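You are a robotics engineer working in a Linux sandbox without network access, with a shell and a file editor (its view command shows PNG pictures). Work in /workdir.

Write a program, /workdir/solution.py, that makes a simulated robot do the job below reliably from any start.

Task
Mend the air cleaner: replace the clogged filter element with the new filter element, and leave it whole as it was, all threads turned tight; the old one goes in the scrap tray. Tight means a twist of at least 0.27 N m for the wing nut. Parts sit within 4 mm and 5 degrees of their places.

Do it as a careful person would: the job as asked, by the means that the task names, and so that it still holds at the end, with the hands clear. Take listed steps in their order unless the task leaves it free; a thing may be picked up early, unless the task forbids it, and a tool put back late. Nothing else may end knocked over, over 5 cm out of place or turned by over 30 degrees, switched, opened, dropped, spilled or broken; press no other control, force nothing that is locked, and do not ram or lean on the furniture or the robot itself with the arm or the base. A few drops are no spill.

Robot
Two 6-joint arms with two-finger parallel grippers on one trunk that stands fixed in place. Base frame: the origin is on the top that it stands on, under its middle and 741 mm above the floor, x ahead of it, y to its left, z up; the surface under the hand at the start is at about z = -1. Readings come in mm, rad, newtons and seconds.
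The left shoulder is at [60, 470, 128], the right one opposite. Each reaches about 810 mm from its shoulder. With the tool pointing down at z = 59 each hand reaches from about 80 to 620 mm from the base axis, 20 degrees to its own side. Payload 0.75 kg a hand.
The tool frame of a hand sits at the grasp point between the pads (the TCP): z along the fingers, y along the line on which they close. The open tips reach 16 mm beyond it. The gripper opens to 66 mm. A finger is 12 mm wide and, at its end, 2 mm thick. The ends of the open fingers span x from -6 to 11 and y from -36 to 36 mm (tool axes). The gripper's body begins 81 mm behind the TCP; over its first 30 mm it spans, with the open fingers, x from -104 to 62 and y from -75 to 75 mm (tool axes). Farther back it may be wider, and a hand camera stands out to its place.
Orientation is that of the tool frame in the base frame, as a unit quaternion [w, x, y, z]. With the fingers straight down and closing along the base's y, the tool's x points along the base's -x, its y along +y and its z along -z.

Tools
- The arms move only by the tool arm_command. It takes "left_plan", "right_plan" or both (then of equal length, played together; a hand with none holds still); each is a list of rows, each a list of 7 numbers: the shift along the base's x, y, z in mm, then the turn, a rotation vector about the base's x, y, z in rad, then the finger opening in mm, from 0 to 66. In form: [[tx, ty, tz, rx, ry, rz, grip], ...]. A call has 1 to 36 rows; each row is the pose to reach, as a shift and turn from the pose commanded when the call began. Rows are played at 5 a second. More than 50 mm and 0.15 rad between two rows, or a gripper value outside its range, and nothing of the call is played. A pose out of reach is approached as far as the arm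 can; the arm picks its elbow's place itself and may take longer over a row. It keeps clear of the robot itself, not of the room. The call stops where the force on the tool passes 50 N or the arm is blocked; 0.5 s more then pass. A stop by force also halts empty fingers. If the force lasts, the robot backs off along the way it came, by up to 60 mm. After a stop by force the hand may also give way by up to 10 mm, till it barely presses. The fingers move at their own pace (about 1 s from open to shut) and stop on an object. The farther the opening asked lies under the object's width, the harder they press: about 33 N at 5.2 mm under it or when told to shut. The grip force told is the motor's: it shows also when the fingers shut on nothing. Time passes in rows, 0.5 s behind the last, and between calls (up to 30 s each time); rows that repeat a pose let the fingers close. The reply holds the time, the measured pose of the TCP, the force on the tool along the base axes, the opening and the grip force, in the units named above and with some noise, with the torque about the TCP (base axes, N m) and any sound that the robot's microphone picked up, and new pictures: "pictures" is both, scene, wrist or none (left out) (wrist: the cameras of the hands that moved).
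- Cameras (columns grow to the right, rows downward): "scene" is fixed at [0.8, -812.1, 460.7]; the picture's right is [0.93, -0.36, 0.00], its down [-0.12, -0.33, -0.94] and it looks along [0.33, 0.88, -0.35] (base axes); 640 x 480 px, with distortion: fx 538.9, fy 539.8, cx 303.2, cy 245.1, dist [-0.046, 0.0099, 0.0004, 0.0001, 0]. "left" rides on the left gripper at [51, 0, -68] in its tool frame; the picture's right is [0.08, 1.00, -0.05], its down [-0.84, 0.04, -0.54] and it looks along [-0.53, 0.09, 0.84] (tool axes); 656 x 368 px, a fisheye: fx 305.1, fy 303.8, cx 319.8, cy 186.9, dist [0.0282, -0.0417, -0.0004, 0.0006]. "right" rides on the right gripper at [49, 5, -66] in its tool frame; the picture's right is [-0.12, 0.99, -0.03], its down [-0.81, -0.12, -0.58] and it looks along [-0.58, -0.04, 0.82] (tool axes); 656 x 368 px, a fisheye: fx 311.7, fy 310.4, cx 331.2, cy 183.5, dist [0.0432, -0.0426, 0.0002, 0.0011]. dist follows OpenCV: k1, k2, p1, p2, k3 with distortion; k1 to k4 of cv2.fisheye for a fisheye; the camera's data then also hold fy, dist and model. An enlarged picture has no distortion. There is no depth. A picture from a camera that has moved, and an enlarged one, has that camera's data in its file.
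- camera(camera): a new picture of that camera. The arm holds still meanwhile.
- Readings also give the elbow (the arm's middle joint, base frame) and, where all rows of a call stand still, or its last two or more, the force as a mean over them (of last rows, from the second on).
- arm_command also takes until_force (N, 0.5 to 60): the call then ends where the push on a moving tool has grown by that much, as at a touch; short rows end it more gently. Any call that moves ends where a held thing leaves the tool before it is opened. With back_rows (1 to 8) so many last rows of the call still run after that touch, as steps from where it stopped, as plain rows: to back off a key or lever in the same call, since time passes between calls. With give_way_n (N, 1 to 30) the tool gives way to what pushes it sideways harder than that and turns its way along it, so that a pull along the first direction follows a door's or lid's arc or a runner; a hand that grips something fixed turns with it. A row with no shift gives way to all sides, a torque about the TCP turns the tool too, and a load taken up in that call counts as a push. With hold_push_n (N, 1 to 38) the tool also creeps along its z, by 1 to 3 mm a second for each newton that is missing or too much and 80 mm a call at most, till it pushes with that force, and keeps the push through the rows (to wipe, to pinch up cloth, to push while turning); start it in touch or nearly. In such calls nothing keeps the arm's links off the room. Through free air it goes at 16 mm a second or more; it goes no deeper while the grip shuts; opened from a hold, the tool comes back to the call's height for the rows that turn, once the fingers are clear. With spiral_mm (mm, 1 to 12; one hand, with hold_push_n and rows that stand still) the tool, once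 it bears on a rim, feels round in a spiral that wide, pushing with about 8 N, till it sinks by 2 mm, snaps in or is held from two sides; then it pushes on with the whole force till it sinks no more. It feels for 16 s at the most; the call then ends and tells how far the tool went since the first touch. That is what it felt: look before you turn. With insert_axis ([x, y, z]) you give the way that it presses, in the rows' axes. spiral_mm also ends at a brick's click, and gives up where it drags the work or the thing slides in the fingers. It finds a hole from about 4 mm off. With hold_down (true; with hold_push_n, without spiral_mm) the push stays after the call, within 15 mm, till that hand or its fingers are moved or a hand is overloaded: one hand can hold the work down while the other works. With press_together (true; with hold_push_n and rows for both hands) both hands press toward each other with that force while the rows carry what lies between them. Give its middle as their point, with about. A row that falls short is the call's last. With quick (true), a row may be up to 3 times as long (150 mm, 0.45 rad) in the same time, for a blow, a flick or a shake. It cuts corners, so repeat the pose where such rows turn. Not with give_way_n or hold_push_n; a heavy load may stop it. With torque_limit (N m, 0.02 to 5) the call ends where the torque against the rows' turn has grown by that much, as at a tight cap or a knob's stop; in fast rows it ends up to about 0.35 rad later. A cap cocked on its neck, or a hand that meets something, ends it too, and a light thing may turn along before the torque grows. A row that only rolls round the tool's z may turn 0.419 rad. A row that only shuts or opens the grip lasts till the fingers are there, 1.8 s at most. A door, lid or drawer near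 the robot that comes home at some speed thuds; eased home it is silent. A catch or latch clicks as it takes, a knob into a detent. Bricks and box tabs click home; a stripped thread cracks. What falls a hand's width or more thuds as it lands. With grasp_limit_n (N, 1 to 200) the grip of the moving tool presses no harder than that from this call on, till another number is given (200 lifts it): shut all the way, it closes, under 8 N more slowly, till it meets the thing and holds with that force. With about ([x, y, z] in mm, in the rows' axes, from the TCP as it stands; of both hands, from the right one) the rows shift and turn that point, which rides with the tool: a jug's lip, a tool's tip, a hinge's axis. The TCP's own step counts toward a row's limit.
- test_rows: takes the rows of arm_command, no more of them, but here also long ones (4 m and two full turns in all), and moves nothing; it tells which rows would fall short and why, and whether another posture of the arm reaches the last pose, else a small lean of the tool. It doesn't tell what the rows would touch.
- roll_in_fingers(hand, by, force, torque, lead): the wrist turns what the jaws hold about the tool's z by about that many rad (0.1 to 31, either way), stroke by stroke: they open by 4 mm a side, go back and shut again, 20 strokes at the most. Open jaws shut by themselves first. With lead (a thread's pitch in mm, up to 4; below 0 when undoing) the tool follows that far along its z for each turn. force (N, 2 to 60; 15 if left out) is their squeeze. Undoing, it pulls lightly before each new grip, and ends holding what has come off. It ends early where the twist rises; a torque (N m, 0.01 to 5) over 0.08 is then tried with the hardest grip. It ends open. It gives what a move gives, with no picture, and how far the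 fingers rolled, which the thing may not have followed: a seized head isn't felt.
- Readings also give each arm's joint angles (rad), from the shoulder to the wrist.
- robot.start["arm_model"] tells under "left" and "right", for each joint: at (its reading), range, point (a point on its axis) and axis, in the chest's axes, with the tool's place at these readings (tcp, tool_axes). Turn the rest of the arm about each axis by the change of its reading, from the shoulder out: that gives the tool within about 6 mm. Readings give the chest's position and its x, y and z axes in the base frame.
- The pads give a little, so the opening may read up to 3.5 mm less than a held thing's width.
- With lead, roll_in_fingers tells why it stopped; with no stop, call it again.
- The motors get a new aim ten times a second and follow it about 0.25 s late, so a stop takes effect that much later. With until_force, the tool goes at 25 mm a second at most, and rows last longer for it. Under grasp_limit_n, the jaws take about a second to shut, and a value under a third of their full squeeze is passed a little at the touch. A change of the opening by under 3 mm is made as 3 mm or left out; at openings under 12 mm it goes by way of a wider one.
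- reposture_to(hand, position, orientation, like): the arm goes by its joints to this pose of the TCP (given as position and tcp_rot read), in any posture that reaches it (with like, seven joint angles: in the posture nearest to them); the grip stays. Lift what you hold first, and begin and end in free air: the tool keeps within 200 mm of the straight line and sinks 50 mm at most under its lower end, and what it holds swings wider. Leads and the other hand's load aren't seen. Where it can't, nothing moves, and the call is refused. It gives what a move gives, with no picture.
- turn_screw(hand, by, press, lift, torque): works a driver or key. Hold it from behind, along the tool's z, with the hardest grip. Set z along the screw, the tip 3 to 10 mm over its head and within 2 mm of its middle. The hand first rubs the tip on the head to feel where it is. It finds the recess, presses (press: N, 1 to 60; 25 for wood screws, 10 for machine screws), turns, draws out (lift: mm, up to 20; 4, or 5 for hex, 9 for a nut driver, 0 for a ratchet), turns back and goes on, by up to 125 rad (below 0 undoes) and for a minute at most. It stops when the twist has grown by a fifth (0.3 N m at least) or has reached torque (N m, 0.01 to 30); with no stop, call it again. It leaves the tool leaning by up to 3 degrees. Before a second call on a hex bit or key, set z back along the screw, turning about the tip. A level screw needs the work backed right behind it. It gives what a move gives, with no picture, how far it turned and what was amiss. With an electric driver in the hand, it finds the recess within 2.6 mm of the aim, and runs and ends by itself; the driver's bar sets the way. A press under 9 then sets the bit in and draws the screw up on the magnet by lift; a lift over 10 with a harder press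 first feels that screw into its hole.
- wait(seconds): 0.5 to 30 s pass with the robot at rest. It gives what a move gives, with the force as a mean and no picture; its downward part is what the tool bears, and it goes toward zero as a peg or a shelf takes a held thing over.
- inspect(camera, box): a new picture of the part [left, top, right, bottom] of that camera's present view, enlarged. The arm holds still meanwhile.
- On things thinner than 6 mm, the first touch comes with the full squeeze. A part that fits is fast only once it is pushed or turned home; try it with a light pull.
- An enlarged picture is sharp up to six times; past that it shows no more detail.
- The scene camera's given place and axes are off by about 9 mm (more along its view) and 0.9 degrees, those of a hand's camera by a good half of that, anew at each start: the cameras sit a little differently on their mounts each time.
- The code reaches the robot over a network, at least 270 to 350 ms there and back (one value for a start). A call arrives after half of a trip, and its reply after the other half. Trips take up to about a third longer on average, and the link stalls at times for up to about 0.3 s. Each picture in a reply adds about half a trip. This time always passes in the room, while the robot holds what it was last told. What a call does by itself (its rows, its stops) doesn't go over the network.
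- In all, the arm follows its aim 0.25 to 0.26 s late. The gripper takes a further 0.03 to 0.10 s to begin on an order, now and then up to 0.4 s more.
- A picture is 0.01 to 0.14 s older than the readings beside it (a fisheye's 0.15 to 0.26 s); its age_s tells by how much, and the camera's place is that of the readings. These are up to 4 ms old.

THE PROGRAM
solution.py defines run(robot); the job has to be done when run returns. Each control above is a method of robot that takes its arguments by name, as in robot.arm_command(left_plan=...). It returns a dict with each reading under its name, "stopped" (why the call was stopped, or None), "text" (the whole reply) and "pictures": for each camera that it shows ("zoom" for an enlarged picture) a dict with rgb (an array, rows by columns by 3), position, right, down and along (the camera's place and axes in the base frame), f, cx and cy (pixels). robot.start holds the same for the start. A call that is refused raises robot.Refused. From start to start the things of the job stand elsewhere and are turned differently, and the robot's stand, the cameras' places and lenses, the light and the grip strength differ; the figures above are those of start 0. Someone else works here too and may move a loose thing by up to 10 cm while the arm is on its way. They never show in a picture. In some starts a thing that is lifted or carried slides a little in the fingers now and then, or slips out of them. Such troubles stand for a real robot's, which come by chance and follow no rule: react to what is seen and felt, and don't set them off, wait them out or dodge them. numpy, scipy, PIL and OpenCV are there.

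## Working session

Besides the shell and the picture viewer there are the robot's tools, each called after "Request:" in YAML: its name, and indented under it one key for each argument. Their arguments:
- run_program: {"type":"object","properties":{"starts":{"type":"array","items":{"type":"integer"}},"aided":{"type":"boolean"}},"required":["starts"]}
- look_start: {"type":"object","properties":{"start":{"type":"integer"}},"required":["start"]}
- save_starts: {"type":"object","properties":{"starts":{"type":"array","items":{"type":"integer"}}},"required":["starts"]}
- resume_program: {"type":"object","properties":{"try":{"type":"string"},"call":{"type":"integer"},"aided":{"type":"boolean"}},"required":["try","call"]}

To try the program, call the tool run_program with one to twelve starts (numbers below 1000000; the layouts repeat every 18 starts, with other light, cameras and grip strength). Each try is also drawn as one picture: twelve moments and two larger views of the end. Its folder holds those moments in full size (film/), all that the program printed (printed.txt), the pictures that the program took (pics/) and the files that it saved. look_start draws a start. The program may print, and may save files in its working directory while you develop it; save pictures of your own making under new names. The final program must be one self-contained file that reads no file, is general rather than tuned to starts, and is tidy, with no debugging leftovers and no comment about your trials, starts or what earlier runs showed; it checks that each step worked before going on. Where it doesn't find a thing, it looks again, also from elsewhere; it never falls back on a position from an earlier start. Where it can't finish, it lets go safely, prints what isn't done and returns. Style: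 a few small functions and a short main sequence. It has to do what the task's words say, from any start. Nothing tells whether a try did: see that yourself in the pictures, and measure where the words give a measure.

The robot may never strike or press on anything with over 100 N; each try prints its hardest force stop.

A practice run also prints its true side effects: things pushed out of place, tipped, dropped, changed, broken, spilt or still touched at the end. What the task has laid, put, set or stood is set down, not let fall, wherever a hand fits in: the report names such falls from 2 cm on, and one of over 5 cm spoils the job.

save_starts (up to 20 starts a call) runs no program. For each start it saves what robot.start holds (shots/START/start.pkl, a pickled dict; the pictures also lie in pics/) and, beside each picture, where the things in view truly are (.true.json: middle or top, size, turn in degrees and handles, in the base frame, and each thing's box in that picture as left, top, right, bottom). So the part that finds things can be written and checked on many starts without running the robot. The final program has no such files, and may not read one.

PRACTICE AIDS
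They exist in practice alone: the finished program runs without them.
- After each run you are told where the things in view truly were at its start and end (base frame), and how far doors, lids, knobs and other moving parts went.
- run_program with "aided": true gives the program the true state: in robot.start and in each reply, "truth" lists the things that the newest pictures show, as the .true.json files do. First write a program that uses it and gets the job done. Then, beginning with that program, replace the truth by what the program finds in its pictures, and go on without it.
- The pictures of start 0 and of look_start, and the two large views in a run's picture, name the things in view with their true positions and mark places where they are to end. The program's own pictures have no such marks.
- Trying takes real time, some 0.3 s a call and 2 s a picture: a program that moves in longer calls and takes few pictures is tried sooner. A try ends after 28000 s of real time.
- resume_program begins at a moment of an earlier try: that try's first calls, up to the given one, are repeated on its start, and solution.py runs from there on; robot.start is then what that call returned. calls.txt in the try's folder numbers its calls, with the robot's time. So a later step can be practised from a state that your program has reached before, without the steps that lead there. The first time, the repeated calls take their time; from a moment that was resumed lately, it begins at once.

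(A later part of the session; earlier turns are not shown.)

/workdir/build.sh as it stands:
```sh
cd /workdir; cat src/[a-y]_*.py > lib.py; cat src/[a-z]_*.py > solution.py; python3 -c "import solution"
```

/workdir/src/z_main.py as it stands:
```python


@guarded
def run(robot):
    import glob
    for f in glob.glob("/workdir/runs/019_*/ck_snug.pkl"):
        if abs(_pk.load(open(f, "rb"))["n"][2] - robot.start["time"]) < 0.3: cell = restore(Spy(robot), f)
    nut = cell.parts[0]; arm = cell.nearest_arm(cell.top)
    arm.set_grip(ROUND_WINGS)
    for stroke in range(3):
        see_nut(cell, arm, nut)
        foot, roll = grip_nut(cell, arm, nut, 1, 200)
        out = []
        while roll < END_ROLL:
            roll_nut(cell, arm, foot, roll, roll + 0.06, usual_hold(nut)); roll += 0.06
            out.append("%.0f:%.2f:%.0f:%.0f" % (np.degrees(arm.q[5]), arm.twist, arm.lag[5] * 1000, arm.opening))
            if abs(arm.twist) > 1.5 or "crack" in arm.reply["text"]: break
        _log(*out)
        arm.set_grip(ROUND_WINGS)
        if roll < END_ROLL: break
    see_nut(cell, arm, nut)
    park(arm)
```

```bash
cd /workdir && cat src/d_find.py src/e_cell.py
```

```text
# ---------------------------------------------------------------- the parts

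# Design units. Heights on the cleaner count from the top of its lid; circles are (radius, height).
CLEANER = [(57, -57), (62.05, -45.3), (61, -24), (59.1, -15.2)]
WASHER = [(12.1, 0.5), (12.1, 7.5)]
WING = [(5.8, 8.6), (9.5, 16.8), (10.8, 17.6), (14.8, 17.6), (16.1, 16.5), (16.7, 11.5), (11, 2.5), (6.3, 1.3)]
STUD_TIP, THREAD_START, TABLE = 14.0, 12.0, -119.7
USUAL_SCALE = 1.17
TRAY_HEIGHT = 32  # mm


class Part:
    """A round part with its origin at its foot; pose is where it was last known to be."""

    reaches, least_score = (10, 8, 6, 4, 3, 2), 0.35

    def __init__(self, name, scale, levels, size, grasp, outlines, feature=None, inside=(), outside=()):
        self.name, self.outlines, self.feature = name, outlines, feature
        self.seat, self.entry = levels
        self.radius, self.height = scale * np.array(size)
        self.grasp_offset, self.grasp_height, self.width = scale * np.array(grasp)
        self.inside, self.outside = scale * rings(inside), scale * rings(outside)
        self.pose = self.aside = None

    def spot(self, views, places):
        """The likeliest of the places, and a score that is over 0.3 if the part seems to be there."""
        return best_place(views, places, self.feature, 0.15, self.inside, self.outside)

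    def match(self, views, turns, middle, span, spread):
        """Try the outlines at these turns within the span of the middle; gives the best pose and its score."""
        places = box(middle, span, self.radius / 40 + 0.3)
        (guess, _), = best_poses([view.reduced(2) for view in views], self.outlines, turns, places)
        pose = fit_outlines(views, self.outlines, guess, spread, self.reaches).pose
        return best_poses(views, self.outlines, [pose.R], pose.p[None])[0]

    def measure_held(self, view, held):
        """The part's pose in the tool frame, from a view given in that frame, and how well it shows."""
        sway = 0.1 if self.radius > 30 else 0.01
        return self.match([view], [held.R], held.p, (9, 0, 0), [3, 0.5, 3, sway, sway, 1e-3])

    def measure(self, views, around):
        """The part's pose in close views of where it lies, and how well it shows."""
        place, colour = self.spot(views, box(around, (self.radius / 2 + 15,) * 2 + (0,), self.radius / 12))
        span = (self.radius / 6 + 2.5) * np.array([1, 1, 0.6])
        pose, score = self.match(views, [np.eye(3)], place, span, [4, 4, 4, 0.1, 0.1, 1e-3])
        return pose, score * (colour > 0.15)


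class Nut(Part):
    """The wing nut; it mirrors what is near, so it is known by its edges alone."""

    reaches, least_score = (6, 4, 3, 2), 0.3

    def __init__(self, scale):
        bore = circles([(-2.94, 8.1), (-2.94, 0.6)], None, scale, False, 20)
        bore.faces = np.repeat([(UP, UP), (-UP, -UP)], 20, 0)
        hub = prism(rings([(6.5, 0.3)], 30), (0, 0, 8.1), scale)
        wings = [prism([(end * r, -1.7 * end, z) for r, z in WING], (0, 3.4 * end, 0), scale) for end in (1, -1)]
        super().__init__("wing nut", scale, (8, STUD_TIP), (17, 17.6), (0, 5, 12), [bore, hub, *wings])

    def measure(self, views, around):
        turns = [rot_z(a) for a in np.arange(0, np.pi, 0.12)]
        roughs = best_poses([view.reduced(4) for view in views], self.outlines, turns, box(around, (12, 12, 3), 1.5), 4)
        return max((self.match(views, [rot_z(a) @ rough.R for a in (-0.06, 0, 0.06)], rough.p, (1, 1, 2),
                               [1, 1, 1, 0.01, 0.01, 0.1]) for rough, _ in roughs), key=lambda found: found[1])

    def measure_held(self, view, held):
        turns = [held.R @ rot_z(a) for a in np.arange(-0.2, 0.21, 0.05)]
        return self.match([view], turns, held.p, (7, 1, 0), [1.5, 1, 1.5, 0.01, 0.01, 0.1])


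def make_parts(scale):
    def element(name, feature, inner):
        outlines = [circles([(54.3, 35.5)], feature, scale, False), circles([(-39.6, 35.5)], inner, scale, False)]
        return Part(name, scale, (-53.5, -45.3), (54.3, 35.5), (47, 24, 14), outlines, feature,
                    [(43, 35.5), (51, 35.5)], [(28, 35.5), (61, 35.5), (70, 35.5)])

    washer = Part("sealing washer", scale, (0, STUD_TIP), (12, 8), (0, 5, 23),
                  [circles(WASHER, "red", scale, count=48), circles([(-2.9, 8)], None, scale, False, 24)],
                  "red", [(6, 8), (10, 8)], [(17, 4), (21, 4)])
    lid = Part("lid", scale, (-24, STUD_TIP - 6), (61, 24), (0, 16.5, 40),
               [circles([(61, 0), (59.1, 8.8)], "blue", scale),
                circles([(18.5, 24.2), (-2.9, 24.2)], None, scale, False, 24)],
               "blue", [(26, 11), (42, 10), (56, 9)], [(68, 4), (78, 4)])
    return Nut(scale), washer, lid, element("clogged element", "dark", None), element("new element", "red", "red")


def tray_in(views, height):
    """The middle of the tray's rim if the views show it whole, else None."""
    x, y = np.mgrid[-100:700:3, -750:750:3]
    places = np.dstack([x, y, np.full(x.shape, height)])
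    count, blobs = cv2.connectedComponents((evidence(views, "red", 0.15, places) > 0.1).astype(np.uint8))
    for blob in range(1, count):
        points = places[blobs == blob][:, :2]
        middle, sides, _ = cv2.minAreaRect(points.astype(np.float32))
        if 155 < min(sides) and max(sides) < min(220, min(sides) + 18) and 9 * len(points) > 0.4 * np.prod(sides):
            return np.r_[middle, height]
    return None


def fit_fingers(views):
    """The true pose of the tool as the fingers show it in views from one place."""
    shifts = box(0, (14, 14, 16), 1.6) @ views[0].tool.R.T
    score, outlines = 0, [lines(finger_edges(view.opening), "dark") for view in views]
    for view, outline in zip(views, outlines):
        points, _, normals = (part[::2] for part in outline.seen(view, view.tool))
        pixels = view.project(view.tool(points) + shifts[:, None])
        dark = cv2.GaussianBlur(view.feature("dark"), (0, 0), 3)
        contrast = sample(dark, pixels - 5 * normals) - sample(dark, pixels + 5 * normals)
        score += np.clip(contrast, -0.15, 0.15).mean(1)
    guess = views[0].tool.shifted(shifts[score.argmax()])
    return fit_outlines(views[:1], outlines[:1], guess, [2, 2, 2, 0.006, 0.006, 0.006], (10, 8, 6, 4, 3, 2))

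# ---------------------------------------------------------------- the workplace

class Cell:
    """The robot and what it has learnt about its workplace."""

    def __init__(self, robot):
        self.arms = [Arm(robot, "left"), Arm(robot, "right")]
        self.scale = USUAL_SCALE
        self.top = None  # where the top of the seated lid is
        self.tray = None  # the middle of the tray's rim
        self.parts = ()

    @property
    def table(self):
        return self.on_axis(TABLE)[2]

    def on_axis(self, height):
        return self.top + UP * height * self.scale

    def nearest_arm(self, *places):
        return min(self.arms, key=lambda arm: max(flat_distance(arm.shoulder, place) for place in places))

    def make_room_for(self, arm):
        park(self.arms[arm is self.arms[0]])


def own_side(arm):
    return np.array([280.0, arm.side * 370, 0])


def park(arm):
    pose = arm.aimed(own_side(arm), 340, 0.25)
    if length(arm.pose.p - pose.p) > 40:
        if arm.pose.p[2] < 230:
            arm.move(arm.eased(arm.pose.raised(240 - arm.pose.p[2])), step=15)
        arm.move(pose)


def overview(arm):
    park(arm)
    return arm.zoom(own_side(arm), 400)


def wide_views(cell):
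    """More and more views of the table from high up."""
    views = [overview(arm) for arm in cell.arms]
    yield views
    for x, y, roll in ((330, 100, 0), (230, 150, 1.2), (380, 330, -1.0), (250, 520, 0)):
        for arm in cell.arms:
            cell.make_room_for(arm)
            place = np.array([x, arm.side * y, 0])
            arm.move(arm.eased(arm.aimed(place, 350, 0.3, arm.side * roll)))
            views.append(arm.zoom(place, 400))
            yield views[-2:]


def spot_cleaner(views, places):
    inside, outside = rings([(32, -14), (44, -14), (55, -15)]), rings([(76, -18), (88, -18)])
    return best_place(views, places, "blue", 0.15, USUAL_SCALE * inside, USUAL_SCALE * outside)


def find_cleaner(cell):
    for views in wide_views(cell):
        cell.top, score = spot_cleaner(views, box([320, 0, 140], (170, 260, 0), 7))
        note("rough", cell.top, score, keep=views)
        if score > 0.4:
            return
    raise Trouble("the air cleaner was not found")


def find_tray(cell):
    for views in wide_views(cell):
        for view in views:
            cell.tray = tray_in([view], cell.table + TRAY_HEIGHT)
            if cell.tray is not None:
                note("tray", cell.tray)
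                return
    raise Trouble("the scrap tray was not found")


def sight_cleaner(cell, arm):
    """Views of the closed cleaner from several postures, as (joints, its pose in the camera)."""
    outlines = [circles(CLEANER, "blue", cell.scale), circles(WASHER, "red", cell.scale, count=32)]
    guess, sights = Pose(cell.top), []
    for back, lean, roll, sway in ((170, 0.25, -0.8, 0), (130, 0.1, -2.2, 0.25), (85, 0, -1.6, 0),
                                   (85, 0, 0.3, 0), (85, 0, 2.2, 0), (150, 0.1, 1.0, -0.25)) * 2:
        lean += arm.least_lean(cell.top, back, 0.75)
        arm.move(arm.aimed(guess.p, back, lean, roll * arm.side, sway), 66)
        view = arm.zoom(guess.p - 25 * UP, 105 if sights else 140)
        guess.p, _ = spot_cleaner([view], box(guess.p, (60, 60, 0), 4))
        fit = fit_outlines([view], outlines, guess, [20, 20, 20, 0.06, 0.06, 1e-3],
                           (50, 35, 24, 16, 10, 6, 4, 3, 2))
        note("sight", arm.name, fit.match, fit.pose.p, show=(view, outlines, fit.pose))
        if fit.match > 0.6:
            guess = fit.pose
            sights.append((arm.joints(view.tool), view.pose.inverse() @ fit.pose))
        if len(sights) == 6:
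            return sights
    raise Trouble("the air cleaner could not be measured")


def sight_fingers(arm):
    """The middle of the finger tips in the camera's frame."""
    for attempt in range(3):
        views = []
        for opening in (35, 66):
            arm.set_grip(opening)
            views.insert(0, arm.zoom(arm.pose(TIPS), 50, masked=False))
        fit = fit_fingers(views)
        note("fingers", arm.name, fit.match, show=(views[0], [lines(finger_edges(66), "dark")], fit.pose))
        if fit.match > 0.6:
            return (views[0].pose.inverse() @ fit.pose)(TIPS)
        arm.move(arm.pose @ Pose(R=rot_z(-0.7 * arm.side)))
    raise Trouble("the fingers could not be measured")


def calibrate(cell):
    """Find the joints' offsets, the cameras' mounts and the cleaner's place and size together."""
    data = []
    for arm in cell.arms:
        cell.make_room_for(arm)
        data.append((arm, sight_cleaner(cell, arm), sight_fingers(arm)))
    spread = np.r_[[0.02, 0.008, 0.012, 0.03, 0.03, 0.03], [4] * 3, [0.006] * 3]

    def misses(x):
        out = []
        for (arm, sights, tips), own in zip(data, x[4:].reshape(2, 12)):
            mount = arm.told_mount.nudged(own[6:])
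            out += [own / spread, (mount(tips) - TIPS) / 0.2]
            for q, seen in sights:
                lid = forward(arm.shoulder, q + own[:6]) @ mount @ Pose(seen.p * x[3], seen.R)
                out += [(lid.p - x[:3]) / 0.3, lid.R[:2, 2] / 0.003]
        return np.concatenate(out)

    x = least_squares(misses, np.r_[cell.top, 1, np.zeros(24)], loss="soft_l1", f_scale=2, x_scale="jac").x
    cell.top, cell.scale = x[:3], cell.scale * x[3]
    for (arm, _, _), own in zip(data, x[4:].reshape(2, 12)):
        arm.offsets, arm.mount_error = own[:6], own[6:]
        note("cal", arm.name, np.degrees(own[:6]), own[6:9], np.degrees(own[9:]))
    note("cleaner", cell.top, "size", cell.scale * 124 / 1.029, "rms", misses(x).std(), keep=[(a.name, a.shoulder, a.told_mount, s, t) for a, s, t in data])



def choose_places(cell, arm, parts):
    """For each of the parts, a place on the bare table with room for it and for the hand."""
    x, y = np.mgrid[-100:700:8, -750:750:8]
    places = np.dstack([x, y, np.full(x.shape, cell.table)])
    views = [overview(each) for each in cell.arms]
    blocked = np.all([evidence([view], "clutter", 1, places) >= 0 for view in views], 0)
    low = [(cell.tray, 125)] + [(p.pose.p, p.radius) for p in cell.parts if p not in parts]
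    room = np.min([flat_distance(places, middle) - radius for middle, radius in low], 0)
    tall = cv2.morphologyEx((blocked & (room > 25)).astype(np.uint8), cv2.MORPH_OPEN, np.ones((3, 3)))
    fixed = [(cell.top, 80), (np.zeros(3), 60)] + [(each.shoulder, 100) for each in cell.arms]
    headroom = np.min([8 * cv2.distanceTransform(1 - tall, cv2.DIST_L2, 5)]
                      + [flat_distance(places, middle) - radius for middle, radius in fixed], 0)
    slack_reach = 530 - flat_distance(places, arm.shoulder)
    for part in parts:
        spare = np.min([headroom - 110, room - max(part.radius + 30, 55), slack_reach], 0)
        merit = np.minimum(spare, 10) - 0.02 * flat_distance(places, cell.top) - 0.02 * x
        part.aside = places.reshape(-1, 3)[merit.argmax()]
        note("free", part.name, part.aside, spare.ravel()[merit.argmax()])
        room = np.minimum(room, flat_distance(places, part.aside) - part.radius)
    note("places", keep=dict(views=views, tall=tall, chosen=[p.aside for p in parts]))
```

```bash
cd /workdir && cat src/f_handle.py
```

```text
# ---------------------------------------------------------------- handling

HAND_HULL = np.array([(x, side * y, z) for side in (1, -1) for x, y, z in (
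    (4, 22, 16), (4, 45, -30), (62, 75, -81), (-20, 75, -81), (-104, 50, -81), (70, 20, -60))])
ALL_ROUND = np.arange(0, 2 * np.pi, np.pi / 18)


def travel(cell, arm, pose, grip=None):
    """Go to the pose, crossing the table higher than all that stands on it."""
    cell.make_room_for(arm)
    hang = TIP_Z + (arm.load.height + 0.2 * arm.load.radius if arm.load else 10)
    height = cell.on_axis(STUD_TIP)[2] + hang + 15
    way = [end.raised(height - end.p[2]) for end in (arm.pose, pose) if end.p[2] < height - 5]
    far = flat_distance(arm.pose.p, pose.p) > 25
    for goal in (way if far else []) + [pose]:
        if not arm.move(arm.eased(goal), grip if flat_distance(goal.p, pose.p) < 1 else None, step=22):
            raise Trouble(f"the {arm.name} arm was stopped on its way")


def strain(cell, arm, tool):
    """How awkward a pose of the tool is; over 100 if it is out of reach."""
    q, hull = arm.joints(tool), tool(HAND_HULL)
    stretch = length(tool.p - HAND * tool.R[:, 2] - arm.shoulder)
    cost = 0.3 * q[5] ** 2 + q[3] ** 2 + max(0, stretch - 540) / 15 + 100 * (not arm.reaches(tool, 0.6))
    for top, radius in ((cell.on_axis(-13), 62 * cell.scale), (UP * 400, 55)):
        if flat_distance(tool.p, top) > radius:
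            cost += ((radius + 30 - flat_distance(hull, top)) * (hull[:, 2] < top[2] + 20)).clip(0).max() / 5
    return cost


def tool_for(cell, arm, pose, held, yaws=ALL_ROUND):
    """The easiest pose of the tool that has the part at the pose, turned by any of the yaws."""
    return min((pose @ Pose(R=rot_z(yaw)) @ held.inverse() for yaw in yaws), key=lambda tool: strain(cell, arm, tool))


def usual_hold(part, lean=0.0, side=1):
    """The part's pose in the tool frame when it is held with the tool leaning about the closing line."""
    pads = [0, side * part.grasp_offset, part.grasp_height + 5 * np.sin(lean)]
    return (Pose(pads, rot_y(-lean) @ DOWN) @ Pose(-PADS)).inverse()


def plan_grasp(cell, arm, part, goal):
    """The most upright pose of the tool on the part that also serves at the goal."""
    yaws = (0, np.pi) if isinstance(part, Nut) else ALL_ROUND
    ends = [part.pose] + [Pose(goal)] * (not isinstance(part, Nut))
    rise = 0 if part.grasp_offset else (part.entry - part.seat) * cell.scale
    for lean in np.arange(0, 0.75, 0.05):
        choices = []
        for held in (usual_hold(part, lean, side) for side in (1, -1)):
            tools = [tool_for(cell, arm, end.raised(rise), held, yaws) for end in ends]
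            choices.append((sum(strain(cell, arm, tool) for tool in tools), tools[0].raised(-rise)))
        cost, tool = min(choices, key=lambda choice: choice[0])
        if cost < 100:
            note("grasp", part.name, arm.name, "lean", lean, "cost", cost, arm.joints(tool))
            return tool
    raise Trouble(f"the {part.name} is out of reach")


def look_closely(cell, arm, part, place):
    """Measure the part from two sides if it lies about there."""
    aim, views = place + UP * part.height / 2, []
    back = 130 if part.radius > 30 else 50
    for roll in sorted((-0.8, 0.8), key=lambda roll: abs(roll - arm.q[5])):
        travel(cell, arm, arm.eased(arm.aimed(aim, back, 0, roll), UP * back, 0.7), 66)
        views.append(arm.zoom(aim, 1.25 * part.radius + 24))
    pose, score = part.measure(views, place)
    note("measured " + part.name, score, pose.p, pose.p - place, np.degrees(pose.tilt), show=(views[0], part.outlines, pose), keep=views[1]); truth(part.name.split()[0])
    if score > part.least_score:
        part.pose = pose
    return score > part.least_score


def likely_places(cell, part):
    """Places where the part may be, the likeliest first."""
    if part.pose:
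        yield part.pose.p
    if part.feature:
        for views in wide_views(cell):
            place, score = part.spot(views, box([280, 0, cell.table], (230, 600, 0), min(8, part.radius / 3)))
            note("spotted " + part.name, place, score, keep=views)
            if score > 0.3:
                yield place


def locate(cell, part, goal):
    """Find the part anew, and give the arm that suits it and the goal best."""
    for place in likely_places(cell, part):
        arm = cell.nearest_arm(place, goal)
        if flat_distance(arm.shoulder, place) < FULL_REACH and look_closely(cell, arm, part, place):
            return arm
    raise Trouble(f"the {part.name} was not found")


def check_hold(arm):
    """See how the part sits in the fingers."""
    part = arm.load
    view = arm.zoom((arm.pose @ arm.held)(UP * part.height * 0.7), 1.2 * part.radius + 14)
    view.pose = view.tool.inverse() @ view.pose
    held, score = part.measure_held(view, arm.grasped)
    note("held " + part.name, score, arm.opening, held.p, arm.held.step_to(held) * [1, 1, 1, 57, 57, 57], show=(view, part.outlines, held), keep=arm.grasped); truth(part.name.split()[0])
    if score > part.least_score:
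        arm.held = held
    part.pose = arm.pose @ arm.held


def take(cell, arm, part, goal):
    """Pick the part up, clear of the stud if it is on it."""
    tool = plan_grasp(cell, arm, part, goal)
    travel(cell, arm, tool.raised(32), 66)
    view = arm.zoom(part.pose(UP * part.height * 0.7), 1.2 * part.radius + 14)
    pose, score = part.match([view], [part.pose.R], part.pose.p, (3, 3, 0), [2, 2, 1, 0.01, 0.01, 0.01])
    note("hover " + part.name, score, pose.p - part.pose.p, show=(view, part.outlines, pose)); truth(part.name.split()[0])
    if score < part.least_score:
        raise Trouble(f"the {part.name} is no longer where it was")
    arm.set_grip(part.width + 22)
    if not arm.move(tool, step=5):
        raise Trouble(f"the hand met something on its way to the {part.name}")
    arm.correct(tool, flat=1.2, height=1.5)
    if not 0.7 * part.width < arm.set_grip(0, grasp_limit_n=200) < 1.2 * part.width + 3:
        raise Trouble(f"the fingers missed the {part.name}")
    arm.has(part, arm.pose)
    on_stud = flat_distance(part.pose.p, cell.top) < 45
    rise = cell.on_axis(STUD_TIP)[2] - part.pose.p[2] + 12 if on_stud else 25
    arm.command([arm.joints(arm.eased(tool.raised(z), arm.held.p)) for z in np.arange(3, rise + 4, 4)], contact=True)
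    check_hold(arm)


def lower(arm, tool, above, below):
    """Step down towards the pose till something bears the load; gives how high over the pose that is."""
    least = np.inf
    for z in np.arange(above, -below, -2.5):
        whole = arm.move(arm.eased(tool.raised(z), arm.held.p, 0.5), step=2, contact=True)
        height = arm.pose(arm.held.p)[2] - tool(arm.held.p)[2]
        least = min(least, arm.support)
        if not whole or height - z > 8 or (height - z > 2.2 and arm.support > max(least, 3) + 7):
            break
    note("lowered", z, height, arm.support, least)
    return height


def let_go(arm):
    """Ease off, open the fingers and draw them out upwards."""
    part, arm.load = arm.load, None
    arm.command([arm.q], contact=True)
    arm.set_grip(arm.opening + 16)
    arm.move(arm.eased(arm.pose.raised(part.height + 12)), step=6)


def set_down(cell, arm, place, above=8):
    """Set the load down at the place; False if something is in the way."""
    part = arm.load
    travel(cell, arm, tool_for(cell, arm, Pose(place), arm.held).raised(above + 22))
    check_hold(arm)
    tool = tool_for(cell, arm, Pose(place), arm.held)
    arm.settle(arm.eased(tool.raised(above + 2)), step=8, point=arm.held.p, flat=2.5, height=3)
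    if lower(arm, tool, above, 25) > 14:
        arm.move(arm.eased(arm.pose.raised(25)), step=8)
        return False
    let_go(arm)
    part.pose = Pose(np.r_[part.pose.p[:2], place[2]])
    return True


def put_aside(cell, arm):
    part = arm.load
    for _ in range(3):
        if part.aside is not None and set_down(cell, arm, part.aside):
            return
        choose_places(cell, arm, [part])
    raise Trouble(f"there is no room to put the {part.name} down")


def offers(cell, arm, yaws=ALL_ROUND):
    """Lower the load towards its seat, each time a little elsewhere; gives the tool's pose with the load seated."""
    part = arm.load
    seat = Pose(cell.on_axis(part.seat))
    above = (part.entry - part.seat) * cell.scale + 5
    clear = (STUD_TIP - part.seat) * cell.scale + 14 + 0.15 * part.radius
    travel(cell, arm, arm.eased(tool_for(cell, arm, seat, arm.held, yaws).raised(clear), arm.held.p))
    check_hold(arm)
    for shift in ((0, 0), (0, 0), (2, 0), (-2, 0), (0, 2), (0, -2)):
        tool = tool_for(cell, arm, seat, arm.held, yaws)
        tool = tool.shifted(tool.R @ [*shift, 0] * [1, 1, 0])
        now = part.pose.p[2] - seat.p[2]
        way = [arm.eased(tool.raised(z), arm.held.p, 0.5) for z in np.linspace(max(now, above), above, 12)]
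        arm.move(way[0], step=5)
        arm.command([arm.joints(pose) for pose in way[1:]])
        arm.correct(way[-1], arm.held.p, flat=0.8, height=3)
        lower(arm, tool, above - 2.5, 12)
        check_hold(arm)
        note("offered", part.name, part.pose.p - seat.p, np.degrees(part.pose.tilt))
        yield tool


def is_seated(cell, part, within=3.0, tilt=0.07):
    return length(part.pose.p - cell.on_axis(part.seat)) < within and part.pose.tilt < tilt


def put_on(cell, arm):
    """Lower the load over the stud onto its seat."""
    for _ in offers(cell, arm):
        if is_seated(cell, arm.load, 6, 0.2):
            return let_go(arm)
    raise Trouble(f"the {arm.load.name} would not go onto its seat")


def see_tray(cell, arm):
    """Look, past the load if there is one, at where the tray is now."""
    for roll in (0, 0.8, -0.8, 1.6, -1.6):
        pose = arm.aimed(cell.tray, 250, 0.15, roll)
        travel(cell, arm, pose @ Pose(arm.held.p * [0, 2, 0]) if arm.load else pose)
        view = arm.zoom(cell.tray, 260)
        tray = tray_in([view], cell.tray[2])
        note("tray now", tray, show=(view,)); truth("tray")
        if tray is not None:
            cell.tray = tray
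            return
    find_tray(cell)


def put_in_tray(cell, arm):
    for _ in range(4):
        see_tray(cell, arm)
        if set_down(cell, arm, cell.tray - UP * (TRAY_HEIGHT - 4), TRAY_HEIGHT + 6):
            return
    raise Trouble(f"the {arm.load.name} would not go into the tray")


def free_hands(cell):
    """Put down what the hands hold, and take them up."""
    for arm in cell.arms:
        if arm.load:
            put_aside(cell, arm)
        elif arm.pose.p[2] < 230:
            arm.set_grip(max(arm.opening + 16, 36))
            arm.move(arm.eased(arm.pose.raised(45)), step=8)


def bring(cell, part, goal, put, is_there):
    """Carry the part to the goal, as often as it takes till it is seen there."""
    for _ in range(7):
        try:
            arm = locate(cell, part, goal)
            if is_there(arm):
                return
            take(cell, arm, part, goal)
            put(cell, arm)
        except Trouble as trouble:
            note("TROUBLE", trouble); truth(part.name.split()[0])
            free_hands(cell)
    raise Trouble(f"the {part.name} could not be brought to its place")


def clear_away(cell, part):
    bring(cell, part, part.aside, put_aside, lambda arm: part.pose.p[2] < cell.table + 10)


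def scrap(cell, part):
    def in_tray(arm):
        if part.pose.p[2] > cell.table + 12 or part.pose.tilt > 0.1:
            return False
        see_tray(cell, arm)
        return flat_distance(part.pose.p, cell.tray) < 45

    bring(cell, part, cell.tray, put_in_tray, in_tray)


def fit_on(cell, part):
    bring(cell, part, cell.on_axis(part.seat), put_on, lambda arm: is_seated(cell, part))
```

```bash
cd /workdir && cat src/g_nut.py src/y_debug.py main_full.py; cat ed.py lg.sh dbg.py mont.py
```

```text
# ---------------------------------------------------------------- the thread

END_ROLL = 2.7
ROUND_WINGS = 60  # opening at which the fingers pass round the wings


def on_nut(cell, arm, foot, roll, held):
    """The tool's pose at that roll with the nut's foot there, leaning as little as will do."""
    lean = arm.least_lean(cell.on_axis(STUD_TIP + 3), 18, 0.58)
    return Pose(foot, arm.aimed(foot, 0, lean, roll).R @ DOWN) @ held.inverse()


def see_nut(cell, arm, nut, span=3.0):
    """Measure the nut's height and turn on the stud; False if it is not there."""
    place = np.r_[cell.top[:2], nut.pose.p[2]]
    view = arm.zoom(place + UP * 12, 32)
    turns = [rot_z(a) for a in np.arange(0, np.pi, 0.08)]
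    (rough, _), = best_poses([view.reduced(2)], nut.outlines, turns, box(place, (0, 0, span), 0.7))
    turns = [rot_z(a) @ rough.R for a in (-0.06, -0.03, 0, 0.03, 0.06)]
    (pose, score), = best_poses([view], nut.outlines, turns, box(rough.p, (0.8, 0.8, 0), 0.4))
    note("nut", score, pose.p - cell.on_axis(8), np.degrees(pose.yaw), show=(view, nut.outlines, pose)); truth("nut")
    if score > 0.25:
        nut.pose = pose
    return score > 0.25


def grip_nut(cell, arm, nut, way, force):
    """Shut the fingers on the hub, with room to roll the given way; gives the foot's place and the roll."""
    roll = wrap(bearing(cell.top - arm.shoulder) - nut.pose.yaw + 1.2 * way, np.pi) - 1.2 * way
    foot = np.r_[cell.top[:2], max(nut.pose.p[2] - 1.5, cell.on_axis(nut.seat)[2] + 0.5)]
    tool = on_nut(cell, arm, foot, roll, usual_hold(nut))
    if arm.pose.p[2] > tool.p[2] + 15:
        arm.move(arm.eased(tool.raised(25)), ROUND_WINGS)
    arm.settle(tool, ROUND_WINGS, step=6, point=PADS, flat=1.3, height=1.6)
    arm.set_grip(0, grasp_limit_n=force)
    note("gripped", arm.opening, roll)
    return foot, roll


def roll_nut(cell, arm, foot, first, last, held, step=0.125, **options):
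    rolls = np.linspace(first, last, int(abs(last - first) / step) + 2)[1:]
    return arm.command([arm.joints(on_nut(cell, arm, foot, roll, held)) for roll in rolls], contact=True, **options)


def comes_off(arm, nut):
    """Try the gripped nut with a light pull, and lift it clear of the stud if it gives."""
    start, arm.load = arm.pose, None
    for rise in (7, 24):
        arm.move(arm.eased(start.raised(rise), PADS, 0.45), step=3, contact=True)
        note("pull", rise, arm.pose.p[2] - start.p[2], arm.support, arm.opening)
        if arm.pose.p[2] < start.p[2] + 3 or arm.opening < 0.7 * nut.width:
            return False
    arm.has(nut, start)
    return True


def hover_over_nut(cell, arm, nut):
    for roll in (0, 1, -1):
        travel(cell, arm, on_nut(cell, arm, cell.on_axis(nut.seat), roll, usual_hold(nut)).raised(32), ROUND_WINGS)
        if see_nut(cell, arm, nut, 6):
            return
    raise Trouble("the wing nut is not on its stud")


def undo_nut(cell, nut):
    """Turn the nut off, half a turn a stroke, and put it aside."""
    arm = cell.nearest_arm(cell.top)
    hover_over_nut(cell, arm, nut)
    for _ in range(24):
        foot, roll = grip_nut(cell, arm, nut, -1, 200)
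        if arm.opening < 1.4 * nut.width:
            roll_nut(cell, arm, foot, roll, -END_ROLL, usual_hold(nut))
            nut.pose = Pose(nut.pose.p, rot_z(arm.pose.yaw))
            if comes_off(arm, nut):
                return put_aside(cell, arm)
        arm.set_grip(ROUND_WINGS)
        if not see_nut(cell, arm, nut):
            hover_over_nut(cell, arm, nut)
    raise Trouble("the wing nut would not come off")


def start_nut(cell, arm):
    """Set the held nut on the stud and turn it till a pull shows that the thread has caught."""
    nut = arm.load
    arm.grasped = arm.held = arm.held @ Pose(R=rot_z(np.pi * (arm.held.R[0, 0] > 0)))
    for tool in offers(cell, arm, [bearing(cell.top - arm.shoulder) + END_ROLL - 0.3]):
        foot = np.r_[tool(arm.held.p)[:2], nut.pose.p[2] - 2]
        roll_nut(cell, arm, foot, 0.3 - END_ROLL, END_ROLL - 0.3, arm.held)
        check_hold(arm)
        if not comes_off(arm, nut):
            arm.set_grip(ROUND_WINGS)
            return
    raise Trouble("the wing nut would not catch its thread")


def screw_on(cell, nut):
    bring(cell, nut, cell.top, start_nut, lambda arm: is_seated(cell, nut, 7))
    checkpoint(cell, "started")
    arm = cell.nearest_arm(cell.top)
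    for _ in range(24):
        if not see_nut(cell, arm, nut):
            hover_over_nut(cell, arm, nut)
        foot, roll = grip_nut(cell, arm, nut, 1, 200)
        if not roll_nut(cell, arm, foot, roll, END_ROLL, usual_hold(nut), 0.07, torque_limit=0.12):
            note("snug", arm.twist, arm.q[5]); checkpoint(cell, "snug"); see_nut(cell, arm, nut)
            return
        note("stroke", arm.twist)
        arm.set_grip(ROUND_WINGS)

# DEBUG
import pickle as _pk, time as _tm, os as _os
np.set_printoptions(precision=2, suppress=True, linewidth=200)
_N = [0, 0, 0.0, {}]
def _log(*a, **k):
    with open('log.txt', 'a') as f: print(*a, file=f)
def _fmt(a): return round(float(a), 2) if isinstance(a, (float, np.floating)) else a
def _plain(o):
    if isinstance(o, Pose): return ('Pose', o.p, o.R)
    if isinstance(o, View): return ('View', {k: _plain(v) for k, v in o.__dict__.items() if k not in ('features', 'rgb', 'clear')}, cv2.imencode('.jpg', o.rgb, [1, 97, cv2.IMWRITE_JPEG_SAMPLING_FACTOR, cv2.IMWRITE_JPEG_SAMPLING_FACTOR_444])[1], cv2.imencode('.png', o.clear)[1])
    if isinstance(o, (list, tuple)): return [_plain(v) for v in o]
    if isinstance(o, dict): return {k: _plain(v) for k, v in o.items()}
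    return o
def _rich(o):
    if isinstance(o, tuple) and o[0] == 'Pose': return Pose(o[1], o[2])
    if isinstance(o, tuple) and o[0] == 'View':
        v = View.__new__(View); v.__dict__.update(_rich(o[1])); v.features = {}; v.rgb = cv2.imdecode(o[2], 1); v.clear = cv2.imdecode(o[3], 0) if len(o) > 3 else np.pad(np.ones(v.size[::-1] - 6, np.uint8), 3); return v
    if isinstance(o, list): return [_rich(v) for v in o]
    if isinstance(o, dict): return {k: _rich(v) for k, v in o.items()}
    return o
def _draw(show):
    v = show[0]; im = cv2.convertScaleAbs(v.rgb[..., ::-1], alpha=1.3)
    for outs, pose in zip(show[1::2], show[2::2]):
        for o in outs:
            for u in o.seen(v, pose)[1]: cv2.circle(im, tuple(int(a) for a in u.round()), 1, (0, 255, 0), -1)
    return im
def note(*a, show=None, keep=None):
    _N[0] += 1
    _log(f'#{_N[0]} c{_N[1]} t{_N[2]:.0f}', *map(_fmt, a), flush=True)
    _os.makedirs('dbg', exist_ok=True); name = f'dbg/{_N[0]:03d}_' + str(a[0]).replace(' ', '_')
    if show:
        cv2.imwrite(name + '.jpg', _draw(show))
        keep = dict(view=show[0], poses=list(show[2::2]), keep=keep)
    if keep is not None: _pk.dump(_plain(dict(data=keep, truth=_N[3], cell={k: v for k, v in _C[0].__dict__.items() if k in ('top', 'scale')})), open(name + '.pkl', 'wb'))
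_C = [None]
class Spy:
    def __init__(s, r):
        s.r = r; s.start = r.start; s.Refused = r.Refused
        for t in r.start.get('truth') or []: _N[3][t['name']] = t
    def __getattr__(s, n):
        def f(**k):
            r = getattr(s.r, n)(**k); _N[1] += 1; _N[2] = r.get('time', _N[2])
            for t in r.get('truth') or []: _N[3][t['name']] = t
            if n not in ('camera', 'inspect'):
                odd = [l for l in r['text'].split('\n') if not l.startswith(('time', 'left_', 'right_', 'chest', 'left joints', 'right joints', 'stops so far'))]
                if odd or r['stopped']: _log(f'  ! c{_N[1]} t{_N[2]:.0f}', str(r['stopped'] or odd)[:130], flush=True)
            return r
        return f
def truth(*names):
    for n, t in _N[3].items():
        if any(w in n for w in names): _log('   truth', n, t.get('centre'), 'yaw', t['yaw'], 'tilt', t.get('tilt'), t.get('foot_top_z'))
def checkpoint(cell, name):
    arms = [{k: (cell.parts.index(v) if k == 'load' and v else v) for k, v in a.__dict__.items() if k not in ('robot', 'reply')} for a in cell.arms]
    _pk.dump(_plain(dict(cell={k: v for k, v in cell.__dict__.items() if k not in ('arms', 'parts')}, parts=[p.pose for p in cell.parts], arms=arms, n=_N)), open(f'ck_{name}.pkl', 'wb'))
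    _log('CHECKPOINT', name, 'call', _N[1])
def restore(robot, path):
    d = _rich(_pk.load(open(path, 'rb'))); cell = Cell.__new__(Cell); cell.__dict__.update(d['cell']); cell.arms = []; _N[:] = d['n']
    cell.parts = make_parts(cell.scale)
    for p, q in zip(cell.parts, d['parts']): p.pose = q
    for a in d['arms']:
        arm = Arm.__new__(Arm); arm.__dict__.update(a); arm.robot = robot; arm.reply = robot.start; cell.arms.append(arm)
        if arm.load is not None: arm.load = cell.parts[arm.load]
    _C[0] = cell
    return cell
def _trace(arm, q0, targets, lag, contact):
    with open('trace.pkl', 'ab') as f: _pk.dump(dict(call=_N[1], t=_N[2], arm=arm.name, q0=q0, targets=np.array(targets), q=arm.q, led=lag, lag=arm.lag, err=arm.slack_error.copy(), contact=contact, force=arm.reply[arm.name + '_wrist_force'], moment=arm.reply[arm.name + '_moment']), f)
def guarded(f):
    def g(robot):
        import traceback
        try: f(robot)
        except Exception as e: _log(traceback.format_exc()); print('FAILED', repr(e)[:200])
    return g


@guarded
def run(robot):
    cell = _C[0] = Cell(Spy(robot))
    find_cleaner(cell)
    calibrate(cell)
    cell.parts = nut, washer, lid, old, new = make_parts(cell.scale)
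    for part in (nut, washer, lid, old):
        part.pose = Pose(cell.on_axis(part.seat))
    find_tray(cell)
    locate(cell, new, cell.top)
    choose_places(cell, cell.nearest_arm(cell.top), [lid, washer, nut]); checkpoint(cell, "cal")
    undo_nut(cell, nut)
    for part in (nut, washer, lid):
        clear_away(cell, part); checkpoint(cell, "parked_" + part.name[:3])
    arm = cell.nearest_arm(cell.top)
    for back in (140, 240):
        travel(cell, arm, arm.eased(arm.aimed(nut.pose.p, back), UP * back, 0.7), 66); note("nutfar", keep=arm.zoom(nut.pose.p + [30, 30, 0], 150))
    note("nutfar", keep=overview(arm))
    scrap(cell, old); checkpoint(cell, "scrapped")
    for part in (new, lid, washer):
        fit_on(cell, part); checkpoint(cell, "on_" + part.name[:3])
    screw_on(cell, nut)
def sub(f,a,b):
    f='/workdir/src/'+f; s=open(f).read(); assert s.count(a)==1,(f,a,s.count(a)); open(f,'w').write(s.replace(a,b))
def between(f,a,z,b):
    f='/workdir/src/'+f; s=open(f).read(); assert s.count(a)==1,(f,a,s.count(a)); i=s.index(a); j=s.index(z,i+1) if z else len(s); open(f,'w').write(s[:i]+b+s[j:])
#!/bin/sh
# lg.sh RUN FROMPATTERN [N]
sed -n "/${2:-.}/,\$p" /workdir/runs/$1/log.txt | grep -v "^  File\|^    [a-z~^ ]\|^Traceback\|^$" | sed 's/  */ /g; s/\[ /[/g; s/ \]/]/g; s/^#[0-9]* //; s/ t[0-9]* / /' | awk '/^ truth/{sub(/ truth [a-z ]*/," T");printf "%s",$0;next}{printf "\n%s",$0}' | cut -c1-190 | tail -${3:-400}; echo
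from lib import *
from lib import _rich, _draw
import pickle, mont, glob, time
def loads(pat): return [_rich(pickle.load(open(f,'rb'))) for f in sorted(glob.glob('runs/'+pat+'.pkl'))]
def mask(v):
    for side in (1,-1): v.hide(v.tool((FINGER+[0,v.opening/2,0])*[1,side,1]))
    return v
def draw(v,outs,pose):
    im=_draw((v,outs,pose)); im[(v.clear==0)]//=2; return im
import sys,cv2,numpy as np
def mont(files,out,cols=3,scale=1.0):
    ims=[]
    for f in files:
        im=cv2.imread(f) if isinstance(f,str) else f
        if scale!=1: im=cv2.resize(im,None,fx=scale,fy=scale,interpolation=cv2.INTER_AREA if scale<1 else cv2.INTER_CUBIC)
        else: im=im.copy()
        if isinstance(f,str):
            p=f.split('/'); t=(p[-3]+' ' if len(p)>2 else '')+p[-1][:-4]
            cv2.putText(im,t,(3,12),0,0.4,(0,0,0),3);cv2.putText(im,t,(3,12),0,0.4,(0,255,255),1)
        ims.append(im)
    h=max(i.shape[0] for i in ims);w=max(i.shape[1] for i in ims)
    rows=(len(ims)+cols-1)//cols
    m=np.zeros((rows*h,cols*w,3),np.uint8)
    for k,i in enumerate(ims): m[k//cols*h:k//cols*h+i.shape[0],k%cols*w:k%cols*w+i.shape[1]]=i
    cv2.imwrite(out,m)
if __name__=='__main__':
    mont(sys.argv[3:],'/tmp/m.jpg',int(sys.argv[1]),float(sys.argv[2]))
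```

```bash
cd /workdir && cp main_full.py src/z_main.py; sh build.sh; ls runs | tail -12
```

```text
017_start5
018_start13
018_start16
018_start5
018_start7
019_start0
019_start13
019_start16
019_start3
019_start5
019_start7
020_start13
```

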